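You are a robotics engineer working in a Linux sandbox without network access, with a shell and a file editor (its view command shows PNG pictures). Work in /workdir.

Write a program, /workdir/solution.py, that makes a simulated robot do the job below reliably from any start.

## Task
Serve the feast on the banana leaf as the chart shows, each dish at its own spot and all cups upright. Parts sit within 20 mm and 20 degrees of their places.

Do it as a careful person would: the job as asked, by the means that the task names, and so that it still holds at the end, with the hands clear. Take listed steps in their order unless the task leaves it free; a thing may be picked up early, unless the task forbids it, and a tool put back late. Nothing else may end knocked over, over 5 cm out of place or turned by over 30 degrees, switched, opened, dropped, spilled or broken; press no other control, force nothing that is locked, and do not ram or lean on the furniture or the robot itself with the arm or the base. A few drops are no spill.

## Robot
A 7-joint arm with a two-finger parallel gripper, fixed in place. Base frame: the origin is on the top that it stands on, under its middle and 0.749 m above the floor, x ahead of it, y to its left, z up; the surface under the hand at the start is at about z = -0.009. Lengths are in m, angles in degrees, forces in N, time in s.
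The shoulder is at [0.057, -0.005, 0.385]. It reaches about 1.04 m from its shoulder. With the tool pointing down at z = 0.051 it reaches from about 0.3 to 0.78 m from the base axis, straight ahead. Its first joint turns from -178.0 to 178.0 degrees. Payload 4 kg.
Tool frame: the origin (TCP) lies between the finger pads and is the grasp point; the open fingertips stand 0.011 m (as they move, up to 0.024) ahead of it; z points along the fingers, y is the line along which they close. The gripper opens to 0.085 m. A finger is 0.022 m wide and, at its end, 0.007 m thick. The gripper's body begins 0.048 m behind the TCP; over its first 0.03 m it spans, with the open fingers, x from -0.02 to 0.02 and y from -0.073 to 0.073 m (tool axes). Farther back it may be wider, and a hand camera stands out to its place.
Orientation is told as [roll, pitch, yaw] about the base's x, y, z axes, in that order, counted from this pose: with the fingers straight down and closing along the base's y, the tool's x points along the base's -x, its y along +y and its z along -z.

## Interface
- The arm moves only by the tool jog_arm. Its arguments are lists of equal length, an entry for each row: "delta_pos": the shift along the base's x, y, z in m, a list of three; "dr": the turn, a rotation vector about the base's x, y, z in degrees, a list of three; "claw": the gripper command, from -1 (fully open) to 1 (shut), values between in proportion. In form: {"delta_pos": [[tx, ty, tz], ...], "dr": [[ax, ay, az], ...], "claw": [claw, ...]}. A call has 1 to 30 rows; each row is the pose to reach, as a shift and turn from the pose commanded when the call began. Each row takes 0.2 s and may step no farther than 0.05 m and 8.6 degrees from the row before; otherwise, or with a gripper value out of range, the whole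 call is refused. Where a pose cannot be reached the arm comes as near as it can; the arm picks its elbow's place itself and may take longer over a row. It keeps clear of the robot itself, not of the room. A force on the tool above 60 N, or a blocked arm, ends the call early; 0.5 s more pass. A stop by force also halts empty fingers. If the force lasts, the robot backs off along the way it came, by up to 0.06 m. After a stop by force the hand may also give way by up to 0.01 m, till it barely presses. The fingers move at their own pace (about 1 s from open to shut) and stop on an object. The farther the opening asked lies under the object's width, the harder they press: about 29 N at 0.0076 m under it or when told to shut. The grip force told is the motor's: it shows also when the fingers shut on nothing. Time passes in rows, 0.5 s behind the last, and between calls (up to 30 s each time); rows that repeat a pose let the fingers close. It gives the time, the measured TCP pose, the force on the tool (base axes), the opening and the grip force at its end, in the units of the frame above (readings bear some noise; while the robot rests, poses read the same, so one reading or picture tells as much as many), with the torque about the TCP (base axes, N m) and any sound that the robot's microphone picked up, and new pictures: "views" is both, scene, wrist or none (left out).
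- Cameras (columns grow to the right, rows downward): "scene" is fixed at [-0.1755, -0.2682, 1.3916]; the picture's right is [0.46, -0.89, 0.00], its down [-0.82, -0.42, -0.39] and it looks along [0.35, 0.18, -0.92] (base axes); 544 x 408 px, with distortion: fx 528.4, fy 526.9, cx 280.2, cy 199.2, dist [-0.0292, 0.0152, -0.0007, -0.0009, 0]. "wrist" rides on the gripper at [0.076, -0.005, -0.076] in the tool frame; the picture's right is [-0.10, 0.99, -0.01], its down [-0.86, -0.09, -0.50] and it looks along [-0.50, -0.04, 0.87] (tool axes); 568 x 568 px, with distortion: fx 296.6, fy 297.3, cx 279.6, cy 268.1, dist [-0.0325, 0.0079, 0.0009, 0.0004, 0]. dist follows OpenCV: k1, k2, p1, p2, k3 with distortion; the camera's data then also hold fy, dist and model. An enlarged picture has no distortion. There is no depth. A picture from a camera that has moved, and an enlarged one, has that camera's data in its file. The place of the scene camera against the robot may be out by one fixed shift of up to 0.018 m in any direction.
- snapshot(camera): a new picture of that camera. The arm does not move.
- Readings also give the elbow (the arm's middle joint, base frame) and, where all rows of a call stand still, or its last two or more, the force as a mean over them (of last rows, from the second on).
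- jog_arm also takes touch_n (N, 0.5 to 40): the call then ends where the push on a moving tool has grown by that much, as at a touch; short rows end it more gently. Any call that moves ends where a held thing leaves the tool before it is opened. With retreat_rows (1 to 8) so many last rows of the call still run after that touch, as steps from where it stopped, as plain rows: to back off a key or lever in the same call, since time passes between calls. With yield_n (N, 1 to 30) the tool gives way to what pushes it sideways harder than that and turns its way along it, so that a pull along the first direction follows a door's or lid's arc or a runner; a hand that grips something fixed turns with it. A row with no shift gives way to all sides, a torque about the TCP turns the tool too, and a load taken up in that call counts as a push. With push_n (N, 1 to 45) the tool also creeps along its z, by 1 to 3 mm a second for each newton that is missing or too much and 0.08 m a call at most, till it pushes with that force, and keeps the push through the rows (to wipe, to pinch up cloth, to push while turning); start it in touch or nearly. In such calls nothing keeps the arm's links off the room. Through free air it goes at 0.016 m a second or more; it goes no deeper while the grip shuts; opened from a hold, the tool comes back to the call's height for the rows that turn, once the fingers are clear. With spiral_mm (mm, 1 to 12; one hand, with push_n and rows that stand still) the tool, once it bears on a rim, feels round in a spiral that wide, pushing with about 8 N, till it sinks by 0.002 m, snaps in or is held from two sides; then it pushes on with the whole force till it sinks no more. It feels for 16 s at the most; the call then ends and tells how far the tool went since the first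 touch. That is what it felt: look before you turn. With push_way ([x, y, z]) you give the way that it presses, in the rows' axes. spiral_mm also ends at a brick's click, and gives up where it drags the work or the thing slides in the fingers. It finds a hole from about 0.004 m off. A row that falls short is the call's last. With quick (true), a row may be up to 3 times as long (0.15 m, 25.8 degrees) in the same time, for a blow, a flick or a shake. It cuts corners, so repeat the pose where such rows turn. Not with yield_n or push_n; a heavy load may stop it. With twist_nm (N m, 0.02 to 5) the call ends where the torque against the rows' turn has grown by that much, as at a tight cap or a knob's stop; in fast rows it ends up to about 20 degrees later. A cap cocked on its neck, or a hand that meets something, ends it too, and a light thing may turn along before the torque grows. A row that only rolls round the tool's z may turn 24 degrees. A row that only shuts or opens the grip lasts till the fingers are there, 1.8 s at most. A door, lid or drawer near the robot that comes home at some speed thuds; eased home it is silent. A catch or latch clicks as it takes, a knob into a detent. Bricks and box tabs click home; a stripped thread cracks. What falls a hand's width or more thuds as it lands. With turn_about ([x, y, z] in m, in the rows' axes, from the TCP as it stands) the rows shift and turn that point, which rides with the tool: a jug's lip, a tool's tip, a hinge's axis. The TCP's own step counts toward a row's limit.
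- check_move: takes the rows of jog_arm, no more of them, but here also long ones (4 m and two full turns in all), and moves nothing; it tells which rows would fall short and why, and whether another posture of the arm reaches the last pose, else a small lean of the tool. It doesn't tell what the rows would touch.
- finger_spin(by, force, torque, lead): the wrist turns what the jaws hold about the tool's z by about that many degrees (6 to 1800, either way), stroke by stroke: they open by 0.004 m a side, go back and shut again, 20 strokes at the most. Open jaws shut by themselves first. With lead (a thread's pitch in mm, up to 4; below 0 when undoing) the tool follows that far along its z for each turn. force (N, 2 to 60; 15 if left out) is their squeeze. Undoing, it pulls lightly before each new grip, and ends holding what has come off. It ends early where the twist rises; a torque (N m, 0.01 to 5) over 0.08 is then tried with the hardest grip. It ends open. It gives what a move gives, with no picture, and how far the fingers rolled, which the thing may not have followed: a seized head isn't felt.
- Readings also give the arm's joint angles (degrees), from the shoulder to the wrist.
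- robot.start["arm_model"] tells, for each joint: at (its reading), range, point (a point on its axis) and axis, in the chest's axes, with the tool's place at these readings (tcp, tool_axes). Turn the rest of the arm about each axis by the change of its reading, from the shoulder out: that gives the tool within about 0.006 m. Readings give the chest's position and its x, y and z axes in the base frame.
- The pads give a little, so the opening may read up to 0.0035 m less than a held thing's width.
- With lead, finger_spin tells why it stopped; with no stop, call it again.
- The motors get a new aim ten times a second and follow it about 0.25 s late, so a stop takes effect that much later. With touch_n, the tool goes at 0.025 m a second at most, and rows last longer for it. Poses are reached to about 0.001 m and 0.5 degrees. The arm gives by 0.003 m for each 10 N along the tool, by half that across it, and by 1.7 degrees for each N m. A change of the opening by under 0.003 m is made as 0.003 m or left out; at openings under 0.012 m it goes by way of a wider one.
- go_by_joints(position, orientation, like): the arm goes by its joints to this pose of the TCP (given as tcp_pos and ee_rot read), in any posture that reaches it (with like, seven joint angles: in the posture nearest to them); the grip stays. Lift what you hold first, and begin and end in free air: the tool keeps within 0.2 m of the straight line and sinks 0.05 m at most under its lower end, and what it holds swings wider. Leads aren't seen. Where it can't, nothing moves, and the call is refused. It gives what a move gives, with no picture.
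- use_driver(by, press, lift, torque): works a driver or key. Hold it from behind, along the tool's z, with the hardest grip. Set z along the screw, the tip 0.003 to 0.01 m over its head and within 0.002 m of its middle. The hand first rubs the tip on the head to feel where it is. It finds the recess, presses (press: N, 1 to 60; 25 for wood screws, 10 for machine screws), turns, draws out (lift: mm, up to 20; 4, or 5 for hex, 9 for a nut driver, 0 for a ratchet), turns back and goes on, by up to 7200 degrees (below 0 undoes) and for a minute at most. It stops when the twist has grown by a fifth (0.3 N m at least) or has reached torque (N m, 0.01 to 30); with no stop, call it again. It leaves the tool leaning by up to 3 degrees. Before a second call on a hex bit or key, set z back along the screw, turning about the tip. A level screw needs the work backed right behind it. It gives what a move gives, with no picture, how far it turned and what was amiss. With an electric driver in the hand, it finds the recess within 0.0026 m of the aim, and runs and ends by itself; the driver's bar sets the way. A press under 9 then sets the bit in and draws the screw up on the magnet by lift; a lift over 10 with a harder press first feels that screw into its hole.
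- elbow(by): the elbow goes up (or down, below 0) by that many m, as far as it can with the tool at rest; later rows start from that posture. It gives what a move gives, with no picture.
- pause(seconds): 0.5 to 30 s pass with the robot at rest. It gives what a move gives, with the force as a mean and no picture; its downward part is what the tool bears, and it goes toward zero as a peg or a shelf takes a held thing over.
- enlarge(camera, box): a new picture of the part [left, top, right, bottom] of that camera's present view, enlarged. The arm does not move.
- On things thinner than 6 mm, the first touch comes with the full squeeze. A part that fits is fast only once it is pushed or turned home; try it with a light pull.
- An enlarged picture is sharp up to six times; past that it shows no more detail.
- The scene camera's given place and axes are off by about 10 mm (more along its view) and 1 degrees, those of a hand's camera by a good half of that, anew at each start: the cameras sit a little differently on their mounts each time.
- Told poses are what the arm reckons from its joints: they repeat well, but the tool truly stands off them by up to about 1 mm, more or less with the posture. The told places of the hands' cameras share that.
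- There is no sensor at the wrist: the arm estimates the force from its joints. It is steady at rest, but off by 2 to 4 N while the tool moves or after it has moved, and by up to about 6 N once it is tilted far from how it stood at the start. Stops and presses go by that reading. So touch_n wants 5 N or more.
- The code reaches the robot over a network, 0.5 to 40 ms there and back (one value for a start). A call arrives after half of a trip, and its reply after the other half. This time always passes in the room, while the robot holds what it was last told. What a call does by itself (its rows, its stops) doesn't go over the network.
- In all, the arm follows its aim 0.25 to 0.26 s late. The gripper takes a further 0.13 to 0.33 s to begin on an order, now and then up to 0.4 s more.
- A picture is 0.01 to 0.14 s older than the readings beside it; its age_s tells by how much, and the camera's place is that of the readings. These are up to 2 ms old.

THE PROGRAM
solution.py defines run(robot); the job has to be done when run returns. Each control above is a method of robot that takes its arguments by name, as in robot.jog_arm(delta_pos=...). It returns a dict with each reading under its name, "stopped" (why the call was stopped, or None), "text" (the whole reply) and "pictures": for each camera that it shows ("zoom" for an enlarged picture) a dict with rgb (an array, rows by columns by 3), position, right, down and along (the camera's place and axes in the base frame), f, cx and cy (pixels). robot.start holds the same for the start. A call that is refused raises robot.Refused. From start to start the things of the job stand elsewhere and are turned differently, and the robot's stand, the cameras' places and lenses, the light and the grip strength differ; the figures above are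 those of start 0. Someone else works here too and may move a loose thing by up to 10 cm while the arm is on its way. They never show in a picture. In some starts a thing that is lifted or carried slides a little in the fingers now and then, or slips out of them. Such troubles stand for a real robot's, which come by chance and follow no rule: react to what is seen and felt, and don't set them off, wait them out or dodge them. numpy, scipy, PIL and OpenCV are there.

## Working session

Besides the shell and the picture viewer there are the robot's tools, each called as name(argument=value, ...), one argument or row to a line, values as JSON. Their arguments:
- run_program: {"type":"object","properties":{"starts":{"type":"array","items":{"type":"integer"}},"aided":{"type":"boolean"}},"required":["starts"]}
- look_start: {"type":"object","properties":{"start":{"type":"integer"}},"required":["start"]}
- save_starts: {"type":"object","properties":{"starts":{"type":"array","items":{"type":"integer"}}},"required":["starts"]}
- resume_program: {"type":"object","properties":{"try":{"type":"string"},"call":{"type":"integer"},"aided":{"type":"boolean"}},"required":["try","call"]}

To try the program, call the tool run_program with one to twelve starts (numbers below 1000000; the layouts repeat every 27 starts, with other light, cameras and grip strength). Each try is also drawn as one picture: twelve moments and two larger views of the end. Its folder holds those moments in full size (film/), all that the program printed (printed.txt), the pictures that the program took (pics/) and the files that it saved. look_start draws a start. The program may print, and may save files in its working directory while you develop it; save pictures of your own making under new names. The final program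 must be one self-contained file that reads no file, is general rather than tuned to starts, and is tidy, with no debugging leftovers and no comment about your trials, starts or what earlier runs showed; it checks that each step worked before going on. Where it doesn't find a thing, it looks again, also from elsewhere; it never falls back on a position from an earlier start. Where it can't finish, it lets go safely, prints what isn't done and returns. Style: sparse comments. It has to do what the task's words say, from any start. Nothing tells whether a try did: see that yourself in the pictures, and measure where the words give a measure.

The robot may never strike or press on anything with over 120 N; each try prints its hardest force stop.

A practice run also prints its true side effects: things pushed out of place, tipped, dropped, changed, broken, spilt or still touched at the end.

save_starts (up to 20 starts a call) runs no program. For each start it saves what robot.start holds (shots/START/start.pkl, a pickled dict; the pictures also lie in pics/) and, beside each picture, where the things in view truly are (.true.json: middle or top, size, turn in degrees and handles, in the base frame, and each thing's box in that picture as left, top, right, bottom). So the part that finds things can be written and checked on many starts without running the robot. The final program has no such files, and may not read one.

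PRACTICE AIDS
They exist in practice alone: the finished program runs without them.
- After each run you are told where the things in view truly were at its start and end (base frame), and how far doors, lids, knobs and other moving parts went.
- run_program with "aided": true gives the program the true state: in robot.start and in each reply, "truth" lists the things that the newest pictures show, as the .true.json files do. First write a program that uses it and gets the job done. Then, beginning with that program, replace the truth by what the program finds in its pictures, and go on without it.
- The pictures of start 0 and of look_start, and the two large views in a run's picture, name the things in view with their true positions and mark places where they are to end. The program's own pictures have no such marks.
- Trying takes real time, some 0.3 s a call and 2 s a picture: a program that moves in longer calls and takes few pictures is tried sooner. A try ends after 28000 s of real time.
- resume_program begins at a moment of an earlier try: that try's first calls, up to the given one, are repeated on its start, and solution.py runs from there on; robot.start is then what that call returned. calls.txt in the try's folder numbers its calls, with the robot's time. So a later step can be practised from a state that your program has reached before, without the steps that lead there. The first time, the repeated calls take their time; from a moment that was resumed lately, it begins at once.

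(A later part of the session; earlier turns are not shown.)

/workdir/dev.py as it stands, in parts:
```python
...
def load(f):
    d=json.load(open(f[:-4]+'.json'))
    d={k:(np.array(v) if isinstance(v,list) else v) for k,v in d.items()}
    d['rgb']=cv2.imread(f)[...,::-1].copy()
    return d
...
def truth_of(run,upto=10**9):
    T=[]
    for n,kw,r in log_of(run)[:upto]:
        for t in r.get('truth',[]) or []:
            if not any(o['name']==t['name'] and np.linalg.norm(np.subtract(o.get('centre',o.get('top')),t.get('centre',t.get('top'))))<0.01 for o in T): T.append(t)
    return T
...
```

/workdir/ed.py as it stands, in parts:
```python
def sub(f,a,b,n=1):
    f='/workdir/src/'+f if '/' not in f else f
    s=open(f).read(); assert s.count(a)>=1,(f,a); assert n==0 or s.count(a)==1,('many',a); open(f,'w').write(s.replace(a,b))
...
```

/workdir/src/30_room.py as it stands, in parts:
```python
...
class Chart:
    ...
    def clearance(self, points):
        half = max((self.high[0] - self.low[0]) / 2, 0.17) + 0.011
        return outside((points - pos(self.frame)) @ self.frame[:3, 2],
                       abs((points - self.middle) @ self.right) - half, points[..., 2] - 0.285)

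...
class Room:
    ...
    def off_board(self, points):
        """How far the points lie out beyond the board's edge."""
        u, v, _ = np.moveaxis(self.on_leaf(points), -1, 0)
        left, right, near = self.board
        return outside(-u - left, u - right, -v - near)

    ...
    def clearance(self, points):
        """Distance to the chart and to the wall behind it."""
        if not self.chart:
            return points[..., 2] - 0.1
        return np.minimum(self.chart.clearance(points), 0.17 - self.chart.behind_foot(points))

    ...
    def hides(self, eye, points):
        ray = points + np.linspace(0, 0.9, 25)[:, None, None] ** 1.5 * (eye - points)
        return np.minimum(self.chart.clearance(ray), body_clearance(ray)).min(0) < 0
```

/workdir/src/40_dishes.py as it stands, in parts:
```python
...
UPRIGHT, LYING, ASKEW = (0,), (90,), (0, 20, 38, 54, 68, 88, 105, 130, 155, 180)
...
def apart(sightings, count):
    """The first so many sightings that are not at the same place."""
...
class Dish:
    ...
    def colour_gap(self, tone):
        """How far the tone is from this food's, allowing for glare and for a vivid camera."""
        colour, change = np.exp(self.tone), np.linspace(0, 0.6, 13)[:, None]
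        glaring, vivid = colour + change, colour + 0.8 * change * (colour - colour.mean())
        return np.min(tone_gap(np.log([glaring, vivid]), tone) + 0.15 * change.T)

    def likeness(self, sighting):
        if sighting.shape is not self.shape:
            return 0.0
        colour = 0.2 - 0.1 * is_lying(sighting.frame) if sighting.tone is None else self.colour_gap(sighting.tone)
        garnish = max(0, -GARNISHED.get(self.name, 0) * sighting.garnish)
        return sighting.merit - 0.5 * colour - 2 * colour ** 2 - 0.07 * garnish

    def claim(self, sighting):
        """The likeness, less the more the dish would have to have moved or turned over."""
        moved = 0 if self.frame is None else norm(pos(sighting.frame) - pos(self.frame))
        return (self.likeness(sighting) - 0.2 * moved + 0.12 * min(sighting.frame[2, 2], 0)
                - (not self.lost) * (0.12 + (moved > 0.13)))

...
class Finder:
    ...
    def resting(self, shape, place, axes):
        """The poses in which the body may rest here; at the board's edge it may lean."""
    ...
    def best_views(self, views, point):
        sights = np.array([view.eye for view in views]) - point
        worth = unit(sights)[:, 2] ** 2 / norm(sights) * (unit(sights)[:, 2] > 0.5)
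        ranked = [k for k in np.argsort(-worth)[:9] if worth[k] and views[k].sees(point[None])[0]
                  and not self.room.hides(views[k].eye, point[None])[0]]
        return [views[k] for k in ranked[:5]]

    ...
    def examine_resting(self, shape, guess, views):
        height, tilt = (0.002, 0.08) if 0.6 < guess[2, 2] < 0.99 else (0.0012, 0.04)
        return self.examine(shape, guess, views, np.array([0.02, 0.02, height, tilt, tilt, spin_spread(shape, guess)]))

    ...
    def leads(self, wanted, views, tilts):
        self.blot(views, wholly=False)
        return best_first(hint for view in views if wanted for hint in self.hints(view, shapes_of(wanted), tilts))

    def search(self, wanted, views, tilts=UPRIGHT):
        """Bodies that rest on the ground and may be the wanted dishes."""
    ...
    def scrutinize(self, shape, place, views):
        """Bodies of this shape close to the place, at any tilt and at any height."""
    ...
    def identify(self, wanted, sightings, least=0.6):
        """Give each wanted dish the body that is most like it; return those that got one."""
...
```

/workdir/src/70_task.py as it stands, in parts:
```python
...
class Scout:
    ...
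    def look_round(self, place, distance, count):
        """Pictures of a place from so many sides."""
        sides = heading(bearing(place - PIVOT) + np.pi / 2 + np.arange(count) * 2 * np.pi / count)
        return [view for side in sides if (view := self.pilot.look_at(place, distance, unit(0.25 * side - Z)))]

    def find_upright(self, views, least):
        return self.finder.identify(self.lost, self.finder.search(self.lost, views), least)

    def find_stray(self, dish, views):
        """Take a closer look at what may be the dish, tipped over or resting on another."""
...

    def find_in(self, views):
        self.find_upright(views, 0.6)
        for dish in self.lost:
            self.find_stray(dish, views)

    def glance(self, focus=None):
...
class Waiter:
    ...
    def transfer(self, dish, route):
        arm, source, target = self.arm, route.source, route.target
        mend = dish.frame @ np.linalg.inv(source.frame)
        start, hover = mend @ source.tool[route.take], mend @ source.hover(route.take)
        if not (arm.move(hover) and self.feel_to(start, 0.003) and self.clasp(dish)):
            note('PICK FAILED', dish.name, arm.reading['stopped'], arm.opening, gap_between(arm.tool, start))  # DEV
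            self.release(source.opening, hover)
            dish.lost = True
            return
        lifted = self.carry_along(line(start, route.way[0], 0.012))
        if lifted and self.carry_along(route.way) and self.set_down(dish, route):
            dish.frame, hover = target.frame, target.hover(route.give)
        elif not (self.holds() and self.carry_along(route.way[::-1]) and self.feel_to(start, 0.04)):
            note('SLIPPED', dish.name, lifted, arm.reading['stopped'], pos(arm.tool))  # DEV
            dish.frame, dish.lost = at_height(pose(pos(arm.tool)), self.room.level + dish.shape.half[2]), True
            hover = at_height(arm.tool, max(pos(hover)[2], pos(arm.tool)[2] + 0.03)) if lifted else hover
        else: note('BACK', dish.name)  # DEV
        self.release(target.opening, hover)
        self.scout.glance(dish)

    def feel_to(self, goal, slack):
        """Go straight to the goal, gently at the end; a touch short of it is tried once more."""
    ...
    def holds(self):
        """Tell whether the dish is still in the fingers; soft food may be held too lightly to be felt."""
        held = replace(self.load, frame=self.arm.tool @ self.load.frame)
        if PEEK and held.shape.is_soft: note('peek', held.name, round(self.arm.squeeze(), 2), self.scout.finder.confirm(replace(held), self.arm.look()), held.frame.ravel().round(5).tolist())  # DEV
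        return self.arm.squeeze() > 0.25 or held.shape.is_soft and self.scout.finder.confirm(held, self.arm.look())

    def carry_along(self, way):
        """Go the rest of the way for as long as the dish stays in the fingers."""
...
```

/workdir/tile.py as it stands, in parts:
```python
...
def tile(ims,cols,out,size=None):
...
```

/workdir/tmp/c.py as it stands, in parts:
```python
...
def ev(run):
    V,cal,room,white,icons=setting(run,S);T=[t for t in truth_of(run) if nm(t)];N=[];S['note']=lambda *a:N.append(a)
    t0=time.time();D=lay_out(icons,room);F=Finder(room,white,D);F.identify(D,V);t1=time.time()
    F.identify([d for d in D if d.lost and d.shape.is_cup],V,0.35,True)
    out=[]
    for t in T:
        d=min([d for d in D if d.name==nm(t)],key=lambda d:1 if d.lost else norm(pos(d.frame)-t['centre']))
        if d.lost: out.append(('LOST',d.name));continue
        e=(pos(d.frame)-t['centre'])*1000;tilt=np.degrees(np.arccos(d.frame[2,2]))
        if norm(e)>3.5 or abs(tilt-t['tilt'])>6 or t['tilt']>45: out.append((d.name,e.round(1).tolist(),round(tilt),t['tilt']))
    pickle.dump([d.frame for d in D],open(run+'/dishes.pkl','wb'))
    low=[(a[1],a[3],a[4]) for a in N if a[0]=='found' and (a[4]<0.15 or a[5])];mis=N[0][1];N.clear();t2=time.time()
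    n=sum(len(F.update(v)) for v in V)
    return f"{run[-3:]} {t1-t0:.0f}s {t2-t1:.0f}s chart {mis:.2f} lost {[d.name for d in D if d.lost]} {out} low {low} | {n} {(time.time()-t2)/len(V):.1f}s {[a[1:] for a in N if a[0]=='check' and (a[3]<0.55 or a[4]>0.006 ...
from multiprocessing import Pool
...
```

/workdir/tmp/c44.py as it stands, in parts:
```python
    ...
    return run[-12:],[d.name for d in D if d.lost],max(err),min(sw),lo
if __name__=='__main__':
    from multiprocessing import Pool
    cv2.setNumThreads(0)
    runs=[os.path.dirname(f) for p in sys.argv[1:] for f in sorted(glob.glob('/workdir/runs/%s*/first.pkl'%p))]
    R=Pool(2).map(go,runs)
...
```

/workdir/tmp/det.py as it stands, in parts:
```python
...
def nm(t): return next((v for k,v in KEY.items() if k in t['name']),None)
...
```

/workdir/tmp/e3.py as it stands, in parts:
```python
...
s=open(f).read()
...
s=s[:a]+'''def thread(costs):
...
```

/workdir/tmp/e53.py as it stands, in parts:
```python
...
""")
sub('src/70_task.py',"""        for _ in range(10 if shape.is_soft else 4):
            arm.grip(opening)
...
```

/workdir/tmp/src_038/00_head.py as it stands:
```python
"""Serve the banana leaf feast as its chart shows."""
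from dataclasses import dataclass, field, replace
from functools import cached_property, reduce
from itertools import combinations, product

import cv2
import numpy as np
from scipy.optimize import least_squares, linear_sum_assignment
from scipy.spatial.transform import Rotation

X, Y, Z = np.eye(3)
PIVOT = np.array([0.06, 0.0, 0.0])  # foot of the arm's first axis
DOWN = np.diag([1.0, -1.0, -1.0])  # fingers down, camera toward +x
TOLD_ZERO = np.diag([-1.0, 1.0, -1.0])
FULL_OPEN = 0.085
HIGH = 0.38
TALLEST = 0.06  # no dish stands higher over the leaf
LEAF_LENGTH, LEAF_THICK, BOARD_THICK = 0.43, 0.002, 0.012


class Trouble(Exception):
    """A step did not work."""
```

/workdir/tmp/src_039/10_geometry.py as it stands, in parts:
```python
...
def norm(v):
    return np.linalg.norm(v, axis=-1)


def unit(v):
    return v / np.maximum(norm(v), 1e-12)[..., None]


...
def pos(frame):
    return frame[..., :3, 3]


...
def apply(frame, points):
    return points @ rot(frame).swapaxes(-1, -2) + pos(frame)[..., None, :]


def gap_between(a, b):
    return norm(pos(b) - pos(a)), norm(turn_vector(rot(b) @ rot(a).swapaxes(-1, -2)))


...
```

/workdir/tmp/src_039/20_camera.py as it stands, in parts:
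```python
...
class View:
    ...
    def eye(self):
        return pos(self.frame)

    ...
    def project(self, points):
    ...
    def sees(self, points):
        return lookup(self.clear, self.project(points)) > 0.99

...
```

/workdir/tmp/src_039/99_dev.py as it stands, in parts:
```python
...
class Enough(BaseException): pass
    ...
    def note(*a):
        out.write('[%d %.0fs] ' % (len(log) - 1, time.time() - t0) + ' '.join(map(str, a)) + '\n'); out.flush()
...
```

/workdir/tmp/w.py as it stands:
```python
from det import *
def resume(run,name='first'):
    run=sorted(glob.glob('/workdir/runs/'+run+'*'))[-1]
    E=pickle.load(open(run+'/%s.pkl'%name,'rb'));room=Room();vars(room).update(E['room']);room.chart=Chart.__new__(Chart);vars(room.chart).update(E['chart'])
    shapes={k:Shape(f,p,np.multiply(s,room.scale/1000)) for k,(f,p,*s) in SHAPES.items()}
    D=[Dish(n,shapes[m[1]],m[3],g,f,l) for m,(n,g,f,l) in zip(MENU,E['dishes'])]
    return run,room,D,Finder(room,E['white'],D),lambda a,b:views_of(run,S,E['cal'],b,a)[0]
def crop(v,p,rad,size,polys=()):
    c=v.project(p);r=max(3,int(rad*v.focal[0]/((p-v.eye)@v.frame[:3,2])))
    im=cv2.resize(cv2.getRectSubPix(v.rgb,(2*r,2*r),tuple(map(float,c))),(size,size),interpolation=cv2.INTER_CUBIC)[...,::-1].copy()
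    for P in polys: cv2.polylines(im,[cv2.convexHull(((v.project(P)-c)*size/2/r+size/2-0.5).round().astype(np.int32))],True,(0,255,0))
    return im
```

```bash
cd /workdir/tmp; grep -v found ../runs/040_start371/dev.txt | cut -c1-160 | tail -12; cat > c45.py <<'E'
from w import *
from tile import tile
run,room,D,F,views=resume('040_start371');E=pickle.load(open(run+'/first.pkl','rb'));V=views(1,E['call']);T=truth_of(run)
t=[t for t in T if nm(t)=='rice' and t['centre'][0]<0][0];p=np.array(t['centre']);print(t,room.level,room.off_board(p),room.clearance(p[None]))
d=[d for d in D if d.lost][0]
ims=[]
for v in V:
    c=v.project(p)
    if (p-v.eye)@v.frame[:3,2]>0 and 0<c.min() and c.max()<568:
        print(v.call,v.eye.round(2),unit(v.eye-p).round(2),v.sees(p[None]),room.hides(v.eye,p[None]));ims.append(crop(v,p,0.09,300))
ch=F.best_views(V,p);print([v.call for v in ch])
for g in F.resting(d.shape,p,np.eye(3)):
    if ch: s=F.examine_resting(d.shape,g,ch);print(pos(g).round(3),g[:3,2].round(2),pos(s.frame).round(3),s.merit,s.tone,d.likeness(s),d.colour_gap(s.tone),room.clearance(apply(s.frame,d.shape.points)).min())
for h in F.leads([d],V,UPRIGHT):
    if norm(pos(h.frame)-p)<0.03: print('hint',pos(h.frame),h.merit,h.tone,d.colour_gap(h.tone))
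tile(ims,4,'/workdir/tmp/t.png')
E
OMP_NUM_THREADS=1 python3 c45.py; sed -n '/def on_leaf/,$p' ../src/30_room.py; cat ../src/00_head.py
```

```text
[24 39s] travel 1.31 False [ 0.63  0.37  0.34  0.09 -0.53  0.06]
[26 44s] travel 1.29 False [ 0.68  0.36  0.34  0.   -0.56  0.02]
[28 48s] travel 1.09 False [0.29 0.26 0.23 0.15 0.02 1.98]
[30 52s] travel 0.37 False [ 1.17  0.32  0.23 -0.04 -0.15  0.01]
[33 57s] travel 0.9 False [ 1.55  0.21  0.24 -0.05  0.15  0.02]
[35 62s] travel 0.7 False [ 1.8   0.35  0.23  0.1  -0.12  1.01]
[37 66s] travel 0.36 False [ 1.48  0.48  0.23 -0.04 -0.15  0.01]
[40 79s] chart misfit 0.3700851614717916
[40 294s] stray rice [-0.0781  0.7579  0.0278] [-0.49  0.43  0.76] 0.21
[40 294s] stray rice [0.3079 0.3548 0.0282] [-0.64 -0.72 -0.27] 0.2
[40 294s] stray rice [0.3457 0.3393 0.0309] [ 0.44  0.85 -0.29] 0.11
[40 294s] end cpu 84.959720561
{'name': 'red rice mound', 'centre': [-0.112, 0.268, 0.021], 'size': [0.052, 0.052, 0.034], 'yaw': -163.0, 'tilt': 15, 'foot_top_z': [-0.005, 0.047]} 0.010912772384093073 0.02415207452214707 [0.3674]
3 [0.3  0.28 0.56] [0.61 0.01 0.8 ] [False] [False]
5 [0.38 0.18 0.56] [ 0.67 -0.12  0.73] [False] [False]
7 [0.42 0.06 0.56] [ 0.68 -0.27  0.68] [ True] [False]
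9 [ 0.42 -0.07  0.56] [ 0.64 -0.4   0.65] [False] [False]
11 [ 0.37 -0.19  0.56] [ 0.57 -0.53  0.63] [False] [ True]
13 [ 0.29 -0.28  0.56] [ 0.46 -0.63  0.62] [False] [ True]
15 [0.71 0.01 0.32] [ 0.9  -0.28  0.32] [False] [ True]
17 [ 0.55 -0.19  0.32] [ 0.77 -0.54  0.34] [False] [ True]
19 [ 0.37 -0.08  0.32] [ 0.73 -0.52  0.44] [False] [ True]
22 [0.51 0.08 0.32] [ 0.87 -0.26  0.42] [False] [False]
24 [0.41 0.1  0.37] [ 0.8  -0.26  0.54] [False] [False]
26 [0.38 0.23 0.44] [ 0.76 -0.07  0.65] [False] [False]
28 [0.36 0.24 0.44] [ 0.75 -0.05  0.66] [False] [False]
33 [0.21 0.35 0.32] [0.72 0.18 0.67] [ True] [False]
35 [0.06 0.29 0.3 ] [0.53 0.06 0.84] [ True] [False]
37 [-0.08  0.36  0.32] [0.12 0.3  0.95] [ True] [False]
40 [0.11 0.54 0.32] [0.48 0.59 0.64] [False] [False]
[37, 35, 33]
[-0.112  0.268  0.019] [-0.01 -0.01  1.  ] [-0.111  0.27   0.02 ] 0.6038476182035627 [ 0.0397 -0.0586 -0.0944] 0.592642077934199 0.020697529610772373 0.33773713524020027
[-0.112  0.268  0.014] [0. 0. 1.] [-0.115  0.268  0.014] 0.5337771192281658 [ 0.0467 -0.0457 -0.0792] 0.5248088013570267 0.016806766184020973 0.3388545471842223
[-0.112  0.268  0.021] [-0.25 -0.28  0.93] [-0.111  0.27   0.02 ] 0.49639488355753314 [ 0.0363 -0.0594 -0.0972] 0.48572081570664827 0.019782712799016375 0.3373000806606021
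hint [-0.1104  0.272   0.0248] 0.37032938 [ 0.0834 -0.0012 -0.0345] 0.02197608625014348
hint [-0.1081  0.2691  0.0248] 0.33149317 [ 0.0786 -0.0076 -0.037 ] 0.020385845507138928
hint [-0.1129  0.2661  0.0248] 0.21842436 [ 0.08   -0.0036 -0.0303] 0.01685629360762529
hint [-0.0964  0.274   0.0248] 0.1855973 [-0.1397 -0.2609 -0.3057] 0.060367050059634525
    def on_leaf(self, points):
        return (points - pos(self.leaf)) @ rot(self.leaf)

    def off_board(self, points):
        """How far the points lie out beyond the board's edge."""
        u, v, _ = np.moveaxis(self.on_leaf(points), -1, 0)
        left, right, near = self.board
        return outside(-u - left, u - right, -v - near)

    def ground(self, point):
        if cv2.pointPolygonTest(self.outline, self.on_leaf(point)[:2].tolist(), False) > 0:
            return self.level
        return self.level - LEAF_THICK - BOARD_THICK * (self.off_board(point) > 0)

    def ground_clearance(self, points):
        u, v, over = np.moveaxis(self.on_leaf(points), -1, 0)
        length, width = abs(self.outline).max(0)
        return np.min([outside(over, abs(u) - length, abs(v) - width),
                       outside(over + LEAF_THICK, self.off_board(points) - 0.003),
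                       over + LEAF_THICK + BOARD_THICK], 0)

    def clearance(self, points):
        """Distance to the chart and to the wall behind it."""
        if not self.chart:
            return points[..., 2] - 0.1
        return np.minimum(self.chart.clearance(points), 0.17 - self.chart.behind_foot(points))

    def stray(self, points):
        """How far the points are out beyond the ends of the work, where a wall may stand."""
        if not self.chart:
            return 0 * points[..., 0]
        return np.maximum(0, abs((points - self.chart.middle) @ self.chart.right) - 0.52)

    def hides(self, eye, points):
        ray = points + np.linspace(0, 0.9, 25)[:, None, None] ** 1.5 * (eye - points)
        return np.minimum(self.chart.clearance(ray), body_clearance(ray)).min(0) < 0


"""Serve the banana leaf feast as its chart shows."""
from dataclasses import dataclass, replace
from functools import cached_property, reduce
from itertools import combinations, product

import cv2
import numpy as np
from scipy.optimize import least_squares, linear_sum_assignment
from scipy.spatial.transform import Rotation

X, Y, Z = np.eye(3)
PIVOT = np.array([0.06, 0.0, 0.0])  # foot of the arm's first axis
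DOWN = np.diag([1.0, -1.0, -1.0])  # fingers down, camera toward +x
TOLD_ZERO = np.diag([-1.0, 1.0, -1.0])
FULL_OPEN = 0.085
HIGH = 0.38
TALLEST = 0.06  # no dish stands higher over the leaf
LEAF_LENGTH, LEAF_THICK, BOARD_THICK = 0.43, 0.002, 0.012


class Trouble(Exception):
    """A step did not work."""
```

View /workdir/tmp/t.png

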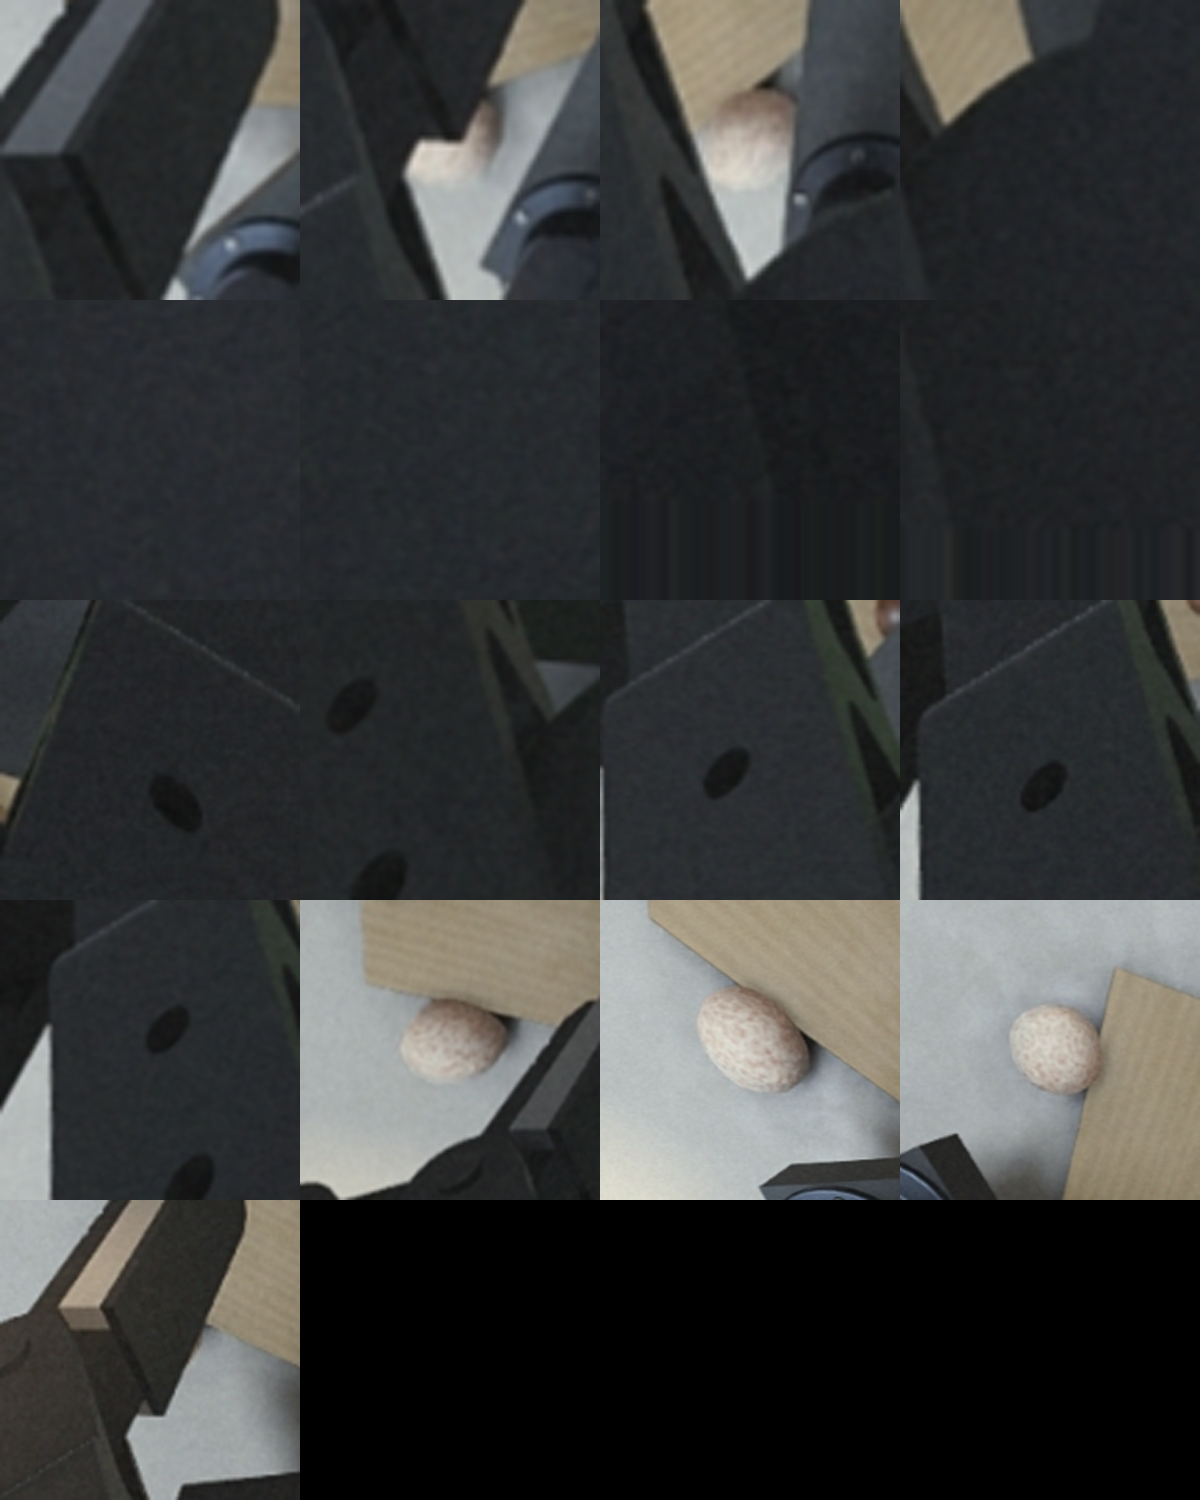

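```bash
cd /workdir/tmp; cat > c46.py <<'E'
from w import *
import os
def go(run):
    E=pickle.load(open(run+'/first.pkl','rb'))
    _,room,D,F,views=resume(run.split('/')[-1]);V=views(1,E['call'])
    W=[replace(d,frame=None,lost=True) for d in D]
    G=F.search(W,V)
    return run[-12:],sorted(((round(d.claim(g),2),d.name,tuple(pos(g.frame).round(2)),len(F.best_views(V,pos(g.frame)))) for g in G for d in [max(W,key=lambda d:d.claim(g))]),reverse=True)[:2]
if __name__=='__main__':
    from multiprocessing import Pool
    cv2.setNumThreads(0)
    runs=[os.path.dirname(f) for p in sys.argv[1:] for f in sorted(glob.glob('/workdir/runs/%s*/first.pkl'%p))]
    for r in Pool(2).map(go,runs): print(*r)
E
time OMP_NUM_THREADS=1 python3 c46.py 038 040 | sed 's/np.float64//g;s/[()]//g'; sed -n 26,33p ../src/20_camera.py; sed -n 121,173p ../src/40_dishes.py
```

```text
038_start271 [0.28, 'milk payasam', 0.48, 0.73, 0.02, 2, 0.27, 'fritter', 0.47, 0.21, 0.02, 5]
038_start272 [0.35, 'ginger', 0.1, 0.02, 0.0, 0, 0.33, 'milk payasam', -0.16, 0.08, 0.02, 1]
038_start276 [0.28, 'fritter', 0.51, -0.1, 0.02, 5, 0.27, 'fritter', 0.51, -0.1, 0.02, 5]
038_start278 [0.32, 'milk payasam', -0.09, -0.15, 0.02, 2, 0.28, 'fritter', 0.43, 0.46, 0.02, 5]
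038_start284 [0.21, 'fritter', 0.39, -0.18, 0.02, 5, 0.21, 'fritter', 0.39, -0.18, 0.02, 5]
038_start299 [0.32, 'ginger', 0.06, 0.18, 0.01, 1, 0.31, 'jaggery payasam', 0.39, 0.54, 0.03, 2]
038_start304 [0.23, 'ginger', 0.85, 0.12, 0.02, 5, 0.22, 'ginger', 0.11, -0.05, 0.01, 5]
038_start306 [0.29, 'ginger', 0.12, 0.02, 0.02, 5, 0.28, 'milk payasam', -0.08, -0.45, 0.03, 3]
038_start310 [0.37, 'curd', -0.18, 0.07, 0.01, 1, 0.32, 'milk payasam', -0.16, 0.08, 0.02, 1]
038_start311 [0.55, 'milk payasam', -0.16, 0.11, 0.02, 2, 0.42, 'milk payasam', -0.15, 0.02, 0.02, 2]
038_start321 [0.28, 'fritter', 0.46, 0.27, 0.02, 5, 0.27, 'fritter', 0.46, 0.27, 0.01, 5]
038_start322 [0.36, 'fritter', 0.11, 0.09, 0.01, 5, 0.34, 'ginger', 0.41, 0.69, 0.01, 2]
040_start352 [0.31, 'fritter', 0.47, 0.21, 0.02, 5, 0.31, 'fritter', 0.47, 0.21, 0.02, 5]
040_start353 [0.33, 'curd', -0.16, 0.2, 0.0, 2, 0.3, 'ginger', 0.22, 0.41, 0.01, 5]
040_start354 [0.27, 'ginger', 0.47, 0.09, 0.02, 5, 0.27, 'ginger', 0.47, 0.09, 0.02, 5]
040_start358 [0.21, 'fritter', 0.39, -0.31, 0.02, 5, 0.2, 'ginger', 0.11, -0.02, 0.0, 5]
040_start359 [0.25, 'fritter', 0.43, 0.46, 0.02, 5, 0.24, 'milk payasam', -0.05, -0.15, 0.02, 3]
040_start360 [0.33, 'milk payasam', -0.02, -0.64, 0.03, 1, 0.23, 'fritter', 0.44, 0.14, 0.02, 5]
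040_start364 [0.39, 'ginger', -0.16, 0.01, 0.0, 1, 0.32, 'ginger', 0.45, 0.2, 0.01, 5]
040_start365 [0.25, 'fritter', 0.18, 0.45, 0.02, 5, 0.25, 'fritter', 0.18, 0.45, 0.02, 5]
040_start370 [0.35, 'fritter', 0.52, -0.08, 0.02, 5, 0.35, 'fritter', 0.52, -0.08, 0.02, 5]
040_start371 [0.52, 'rice', -0.12, 0.27, 0.01, 3, 0.51, 'rice', -0.12, 0.27, 0.01, 3]
040_start372 [0.29, 'fritter', 0.48, 0.09, 0.02, 5, 0.29, 'fritter', 0.48, 0.09, 0.02, 5]
040_start556 [0.29, 'rice', 0.13, 0.34, 0.02, 5, 0.29, 'beans', 0.35, 0.11, 0.02, 5]
def edge_field(tone):
    """Edge directions as vectors of twice their angle; sharp edges give about 1 at any contrast."""
    dx, dy = (cv2.Sobel(tone, cv2.CV_32F, *order, scale=1 / 8) for order in ((1, 0), (0, 1)))
    dx, dy = (d - 0.4 * d.mean(-1, keepdims=True) for d in (dx, dy))
    xx, yy, xy = dot(dx, dx), dot(dy, dy), dot(dx, dy)
    level = 2 * cv2.GaussianBlur(xx + yy, (0, 0), 2.5) + 10 * np.median((xx + yy)[::4, ::4]) + 3e-4
    return np.stack([xx - yy, 2 * xy], -1) / level[..., None]

def edge_profiles(shape, frame, views, offsets, bands=(0,)):
    """Edge strength across the outline, and how the outline moves as the body shifts and turns."""
    strengths, slopes = [], []
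    for view in views:
        body, normals = shape.outline(frame, view)
        points = apply(frame, body)
        pixels = view.project(points)
        slope = np.stack([dot(view.project(points + 1e-4 * axis) - pixels, normals) for axis in np.eye(3)], -1)
        across = normals * norm(slope)[:, None] / 1e-4
        edges = np.mean([lookup(view.edges, pixels[:, None] + across[:, None] * (offsets + band)[:, None])
                         for band in bands], 0)
        seen = view.sees(points)
        strengths.append(dot(edges, doubled(normals)[:, None])[seen] * len(bands) ** 0.6)
        slopes.append(np.c_[unit(slope), np.cross(points - pos(frame), unit(slope))][seen])
    return np.vstack(strengths), np.vstack(slopes)


def fit_body(shape, guess, views, spread, axes=np.eye(3)):
    """The pose whose outline lies on edges in the views, and how well it does.

    The spread says how far the guess may be out: shifts along the axes, then turns about them.
    """
    def frame_at(x):
        change = basis @ x
        return pose(pos(guess) + change[:3], turn(change[3:]) @ rot(guess))

    basis = np.kron(np.eye(2), axes) * spread
    bands = (-0.0011, 0.0011) if shape.is_cup and not is_lying(guess) else (0,)
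    offsets = np.linspace(-0.012, 0.012, 61)
    strength, slope = edge_profiles(shape, guess, views, offsets, bands)
    if len(slope) < 10:
        return guess, 0.0
    grid = np.array(list(product(*(np.linspace(-1, 1, 9) * min(2, 0.008 / s) for s in spread[:3]))))
    cells = np.clip(np.searchsorted(offsets, slope @ basis[:, :3] @ grid.T), 0, len(offsets) - 1)
    merit = np.take_along_axis(cv2.blur(strength, (5, 1)), cells, 1).mean(0)
    if merit.max() < 0.1:
        return guess, 0.0
    x = np.r_[grid[np.argmax(merit - 0.005 * dot(grid, grid))], 0, 0, 0]
    for reach in (0.005, 0.004, 0.003, 0.002, 0.0015, 0.0015):
        offsets = np.linspace(-1.5, 1.5, 31) * reach
        strength, slope = edge_profiles(shape, frame_at(x), views, offsets, bands)
        if len(slope) < 10:
            return guess, 0.0
        strength = strength * np.exp(-0.5 * (offsets / reach) ** 2)
        found, slope, step = offsets[strength.argmax(1)], slope @ basis, np.zeros(6)
        for _ in range(3):
            weight = 30 / len(slope) * np.clip(strength.max(1), 0, 0.7) / (0.001 ** 2 + (found - slope @ step) ** 2)
            step = np.linalg.solve(slope.T * weight @ slope + np.eye(6), slope.T @ (weight * found) - x)
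        x += step
    strength, _ = edge_profiles(shape, frame_at(x), views, np.linspace(-0.0012, 0.0012, 7))
    return frame_at(x), np.minimum(strength.max(1) / 0.7, 1).sum() / max(len(strength), 18) - 0.015 * x @ x


real	3m51.262s
user	7m28.362s
sys	0m1.298s
```

```bash
cd /workdir/tmp; cat > c47.py <<'E'
from w import *
run,room,D,F,views=resume('040_start371');E=pickle.load(open(run+'/first.pkl','rb'));V=views(1,E['call'])
d=[d for d in D if d.lost][0];print(d.shape.radius,room.board)
G=F.search([d],V)
for g in G[:4]: print('up',pos(g.frame).round(4),g.frame[:3,2].round(2),round(d.claim(g),2),room.off_board(pos(g.frame)))
p=pos(G[0].frame)
for g in sorted(F.scrutinize(d.shape,p,F.best_views(V,p)),key=d.claim,reverse=True)[:8]: print('any',pos(g.frame).round(4),g.frame[:3,2].round(2),round(d.claim(g),2))
E
OMP_NUM_THREADS=1 python3 c47.py; grep -h "found rice" ../runs/026_start236/dev.txt ../runs/034_start290/dev.txt | head -12; sed -n 35,97p ../src/40_dishes.py
```

```text
0.0260822677982402 [np.float64(0.44), np.float64(0.442), np.float64(0.196)]
up [-0.1152  0.2684  0.0145] [-0. -0.  1.] 0.52 0.02599675508076446
up [-0.1156  0.2685  0.0145] [-0. -0.  1.] 0.51 0.026196400287778282
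up [-0.1074  0.2703  0.0255] [-0.07 -0.09  0.99] 0.49 0.019395979191536683
up [0.2854 0.3686 0.026 ] [0. 0. 1.] 0.18 -0.2882795228916656
any [-0.1097  0.269   0.0214] [ 0.12 -0.19  0.97] 0.59
any [-0.1107  0.2698  0.0213] [-0.   -0.05  1.  ] 0.59
any [-0.1089  0.2692  0.0213] [ 0.23 -0.15  0.96] 0.59
any [-0.1101  0.2685  0.0211] [ 0.09 -0.21  0.97] 0.58
any [-0.1086  0.2707  0.021 ] [0.28 0.08 0.96] 0.58
any [-0.109   0.2687  0.0212] [ 0.22 -0.19  0.96] 0.58
any [-0.1095  0.272   0.0208] [0.18 0.28 0.94] 0.58
any [-0.1104  0.2716  0.021 ] [0.05 0.22 0.97] 0.58
[45 162s] found rice [0.3485 0.2252 0.0276] 1.0 0.38 False
[45 162s] found rice [-0.1127  0.2672  0.0216] 0.69 0.08 False
[293 758s] found rice [0.2623 0.159  0.0273] 0.94 0.42 False
[293 758s] found rice [0.311  0.1145 0.0275] 0.92 0.38 False
[43 219s] found rice [0.349  0.2248 0.0286] 1.0 0.39 [-0.  0.  1.]
[43 219s] found rice [-0.1122  0.268   0.0215] 0.65 0.03 [-0.3  -0.34  0.89]
[309 995s] found rice [0.2609 0.1599 0.0283] 0.9 0.39 [0. 0. 1.]
[309 995s] found rice [0.3124 0.1177 0.0281] 0.92 0.41 [0. 0. 1.]
class Shape:
    """A convex body round its middle, as points on its surface."""

    def __init__(self, form, grip, size):
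        self.form, self.grip, self.half = form, grip, np.array(size) / 2
        self.radius, self.width = self.half[0], 2 * self.half[1]
        self.is_cup, self.is_soft = form == 'cup', form not in ('cup', 'cube')
        self.flattest = 0.9 if form == 'cube' else 1.15  # how far from plumb the fingers may come to it
        self.period = {'cube': np.pi / 2, 'spindle': 2 * np.pi}.get(form, 0)
        ring = heading(np.arange(36) * np.pi / 18)
        sphere = np.vstack([np.cos(a) * ring + np.sin(a) * Z for a in np.linspace(-1.5, 1.5, 15)])
        self.rim = None
        if form == 'cup':
            points = np.vstack([ring + Z, 0.96 * ring - 0.67 * Z, 0.81 * ring - Z])
            self.rim = ring * (self.radius - 0.0011) + self.half * Z
            self.foot = points[-len(ring):] * self.half
        elif form == 'dome':
            points = np.maximum(sphere * (1, 1, 1.35) - 0.35 * Z, -1)
        elif form == 'cube':
            points = np.sign(sphere.round(6)) * 0.75 + 0.25 * sphere
            self.rim = (points * (0.96, 0.96, 0) + 0.92 * Z) * self.half
        elif form == 'spindle':
            x = sphere[:, 2:]
            points = sphere[:, ::-1] * (1 - 0.12 * x * (Y + Z)) + (0.6 * x ** 2 - 0.2) * Y
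        else:
            points = sphere
        self.points = points * self.half
        self.footprint = np.sqrt(cv2.contourArea(cv2.convexHull(self.points[:, :2].astype(np.float32))) / np.pi)

    def distance(self, frame, points):
        x, y, z = np.moveaxis(abs((points - pos(frame)) @ rot(frame)), -1, 0)
        length, width, height = self.half
        if self.form == 'cube':
            return outside(x - length, y - width, z - height)
        return outside(np.hypot(np.maximum(x - length + width, 0), y) - width, z - height)

    def under(self, axes):
        """How far the body reaches down from its middle."""
        return -(axes[..., 2, :] @ self.points.T).min(-1)

    def postures(self, tilts):
        """The ways in which the body may stand at these tilts that look different."""
        most = {'cube': 20, 'spindle': 20, 'ball': 90}.get(self.form, 180)
        level = np.arange(0, np.clip(self.period, 0.1, np.pi) - 0.01, np.pi / 8)
        return np.array([about(Z, way) @ about(Y, np.radians(tilt)) for tilt in np.unique(np.minimum(tilts, most))
                         for way in (np.arange(24) * np.pi / 12 if tilt % 180 else level)])

    def plain(self, axes):
        """The points that give the plainest edge: steel walls mirror what they stand on."""
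        if self.rim is None or -0.93 < axes[2, 2] < 0.6:
            return self.points
        return self.rim if axes[2, 2] > 0 else self.foot

    def outline(self, frame, view, count=36):
        """Points of the body along its plain edge in the view, with their normals in the picture."""
        face = facing(frame, view)
        bodies = [self.plain(frame) if abs(face) > 0.4 else self.points]
        if self.is_cup and bodies[0] is self.points and abs(face) > 0.25:
            bodies.append(self.rim if face > 0 else self.foot)
        return [np.vstack(part) for part in zip(*(round_hull(view.project(apply(frame, body)), count, body)
                                                  for body in bodies))]
```

```bash
cd /workdir && python3 - <<'E'
from ed import sub
sub('src/70_task.py','''    def find_in(self, views):
        self.find_upright(views, 0.6)
        for dish in self.lost:
            self.find_stray(dish, views)
''','''    def find_faint(self, dish, views):
        """What hardly stands out from the ground counts as the dish if a second look agrees."""
        for faint in apart(self.finder.search([dish], views), 2):
            if dish.lost and dish.claim(faint) > 0.4:
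                place = pos(faint.frame)
                again = self.finder.search([dish], self.look_round(place, 0.27, 4))
                self.finder.identify([dish], [body for body in again if norm(pos(body.frame) - place) < 0.02], 0.45)

    def find_in(self, views):
        self.find_upright(views, 0.6)
        for find in (self.find_stray, self.find_faint):
            for dish in self.lost:
                find(dish, views)
''')
sub('src/70_task.py','''gap_between(arm.tool, start))  # DEV
''','''gap_between(arm.tool, start))  # DEV
            print(f'No hold on the {dish.name}; looking for it again.')
''')
sub('src/70_task.py','''        elif not (self.holds() and self.carry_along(route.way[::-1]) and self.feel_to(start, 0.04)):
            note('SLIPPED', dish.name, lifted, arm.reading['stopped'], pos(arm.tool))  # DEV
''','''        elif self.holds() and self.carry_along(route.way[::-1]) and self.feel_to(start, 0.04):
            print(f'The {dish.name} did not get there and was put back.')
        else:
            note('SLIPPED', dish.name, lifted, arm.reading['stopped'], pos(arm.tool))  # DEV
            print(f'The {dish.name} {"slipped out" if lifted else "did not lift"}; looking for it again.')
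''')
sub('src/70_task.py','''        else: note('BACK', dish.name)  # DEV
''','')
E
grep -n "def apart" -A8 src/40_dishes.py; grep -n "def look_at" -A32 src/60_travel.py; ./build.sh; awk 'length>120 && !/# DEV/' src/[0-8]*.py
```

```text
187:def apart(sightings, count):
188-    """The first so many sightings that are not at the same place."""
189-    kept = []
190-    for sighting in sightings:
191-        if len(kept) < count and all(norm(pos(sighting.frame) - pos(other.frame)) > 0.014 for other in kept):
192-            kept.append(sighting)
193-    return kept
194-
195-
82:    def look_at(self, target, distance, way=-Z):
83-        """A picture of the target, taken as nearly along the given way as the arm allows."""
84-        outward = bearing(target - PIVOT)
85-        leans = np.array(list(product((0, -0.3, 0.3), (0, -0.3, 0.3, -0.6, 0.6), (0,))))
86-        rolls = np.radians((0, -50, 50, -100, 100, -150, 150))
87-        level = about(Z, outward + rolls) @ DOWN
88-        level = turn(-lean_to(level @ self.gaze)) @ level
89-        axes = (turn(lean_to(way) + leans @ about(Z, outward).T)[:, None] @ level).reshape(-1, 3, 3)
90-        goals = pose(target - axes @ (self.eye + distance * self.gaze), axes)
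91-        costs = (3 * norm(leans)[:, None] + 0.4 * abs(rolls)).ravel()
92-        fit = (self.hand_gap(goals) > 0.02) & within_reach(goals) & (apply(goals, self.hull)[..., 2].min(1) > 0.09)
93-        keep = np.flatnonzero(fit)[np.argsort(costs[fit])[:24]]
94-        if not len(keep) or self.travel(goals[keep], costs[keep], opening=FULL_OPEN) is None:
95-            return None
96-        return self.arm.look()
97-
98-
99-def tightness(gap, wanted, least):
100-    return np.where(gap > least, 3 * np.maximum(0, 1 - gap / wanted), np.inf)
101-
102-
103-def crowding(gaps, along, ample):
104-    """A cost for gaps that are narrower than those at the two ends of a way must be."""
105-    wanted = np.clip(along[..., [0, -1]].min(-1), 0.004, ample)
106-    return tightness(gaps, wanted, 0.4 * wanted)
107-
108-
109-def within_reach(frames):
110-    span = norm(pos(backed(frames, 0.31)) - PIVOT - 0.385 * Z)
111-    return (span > 0.252) & (span < 0.728)
112-
113-
2069 solution.py
```

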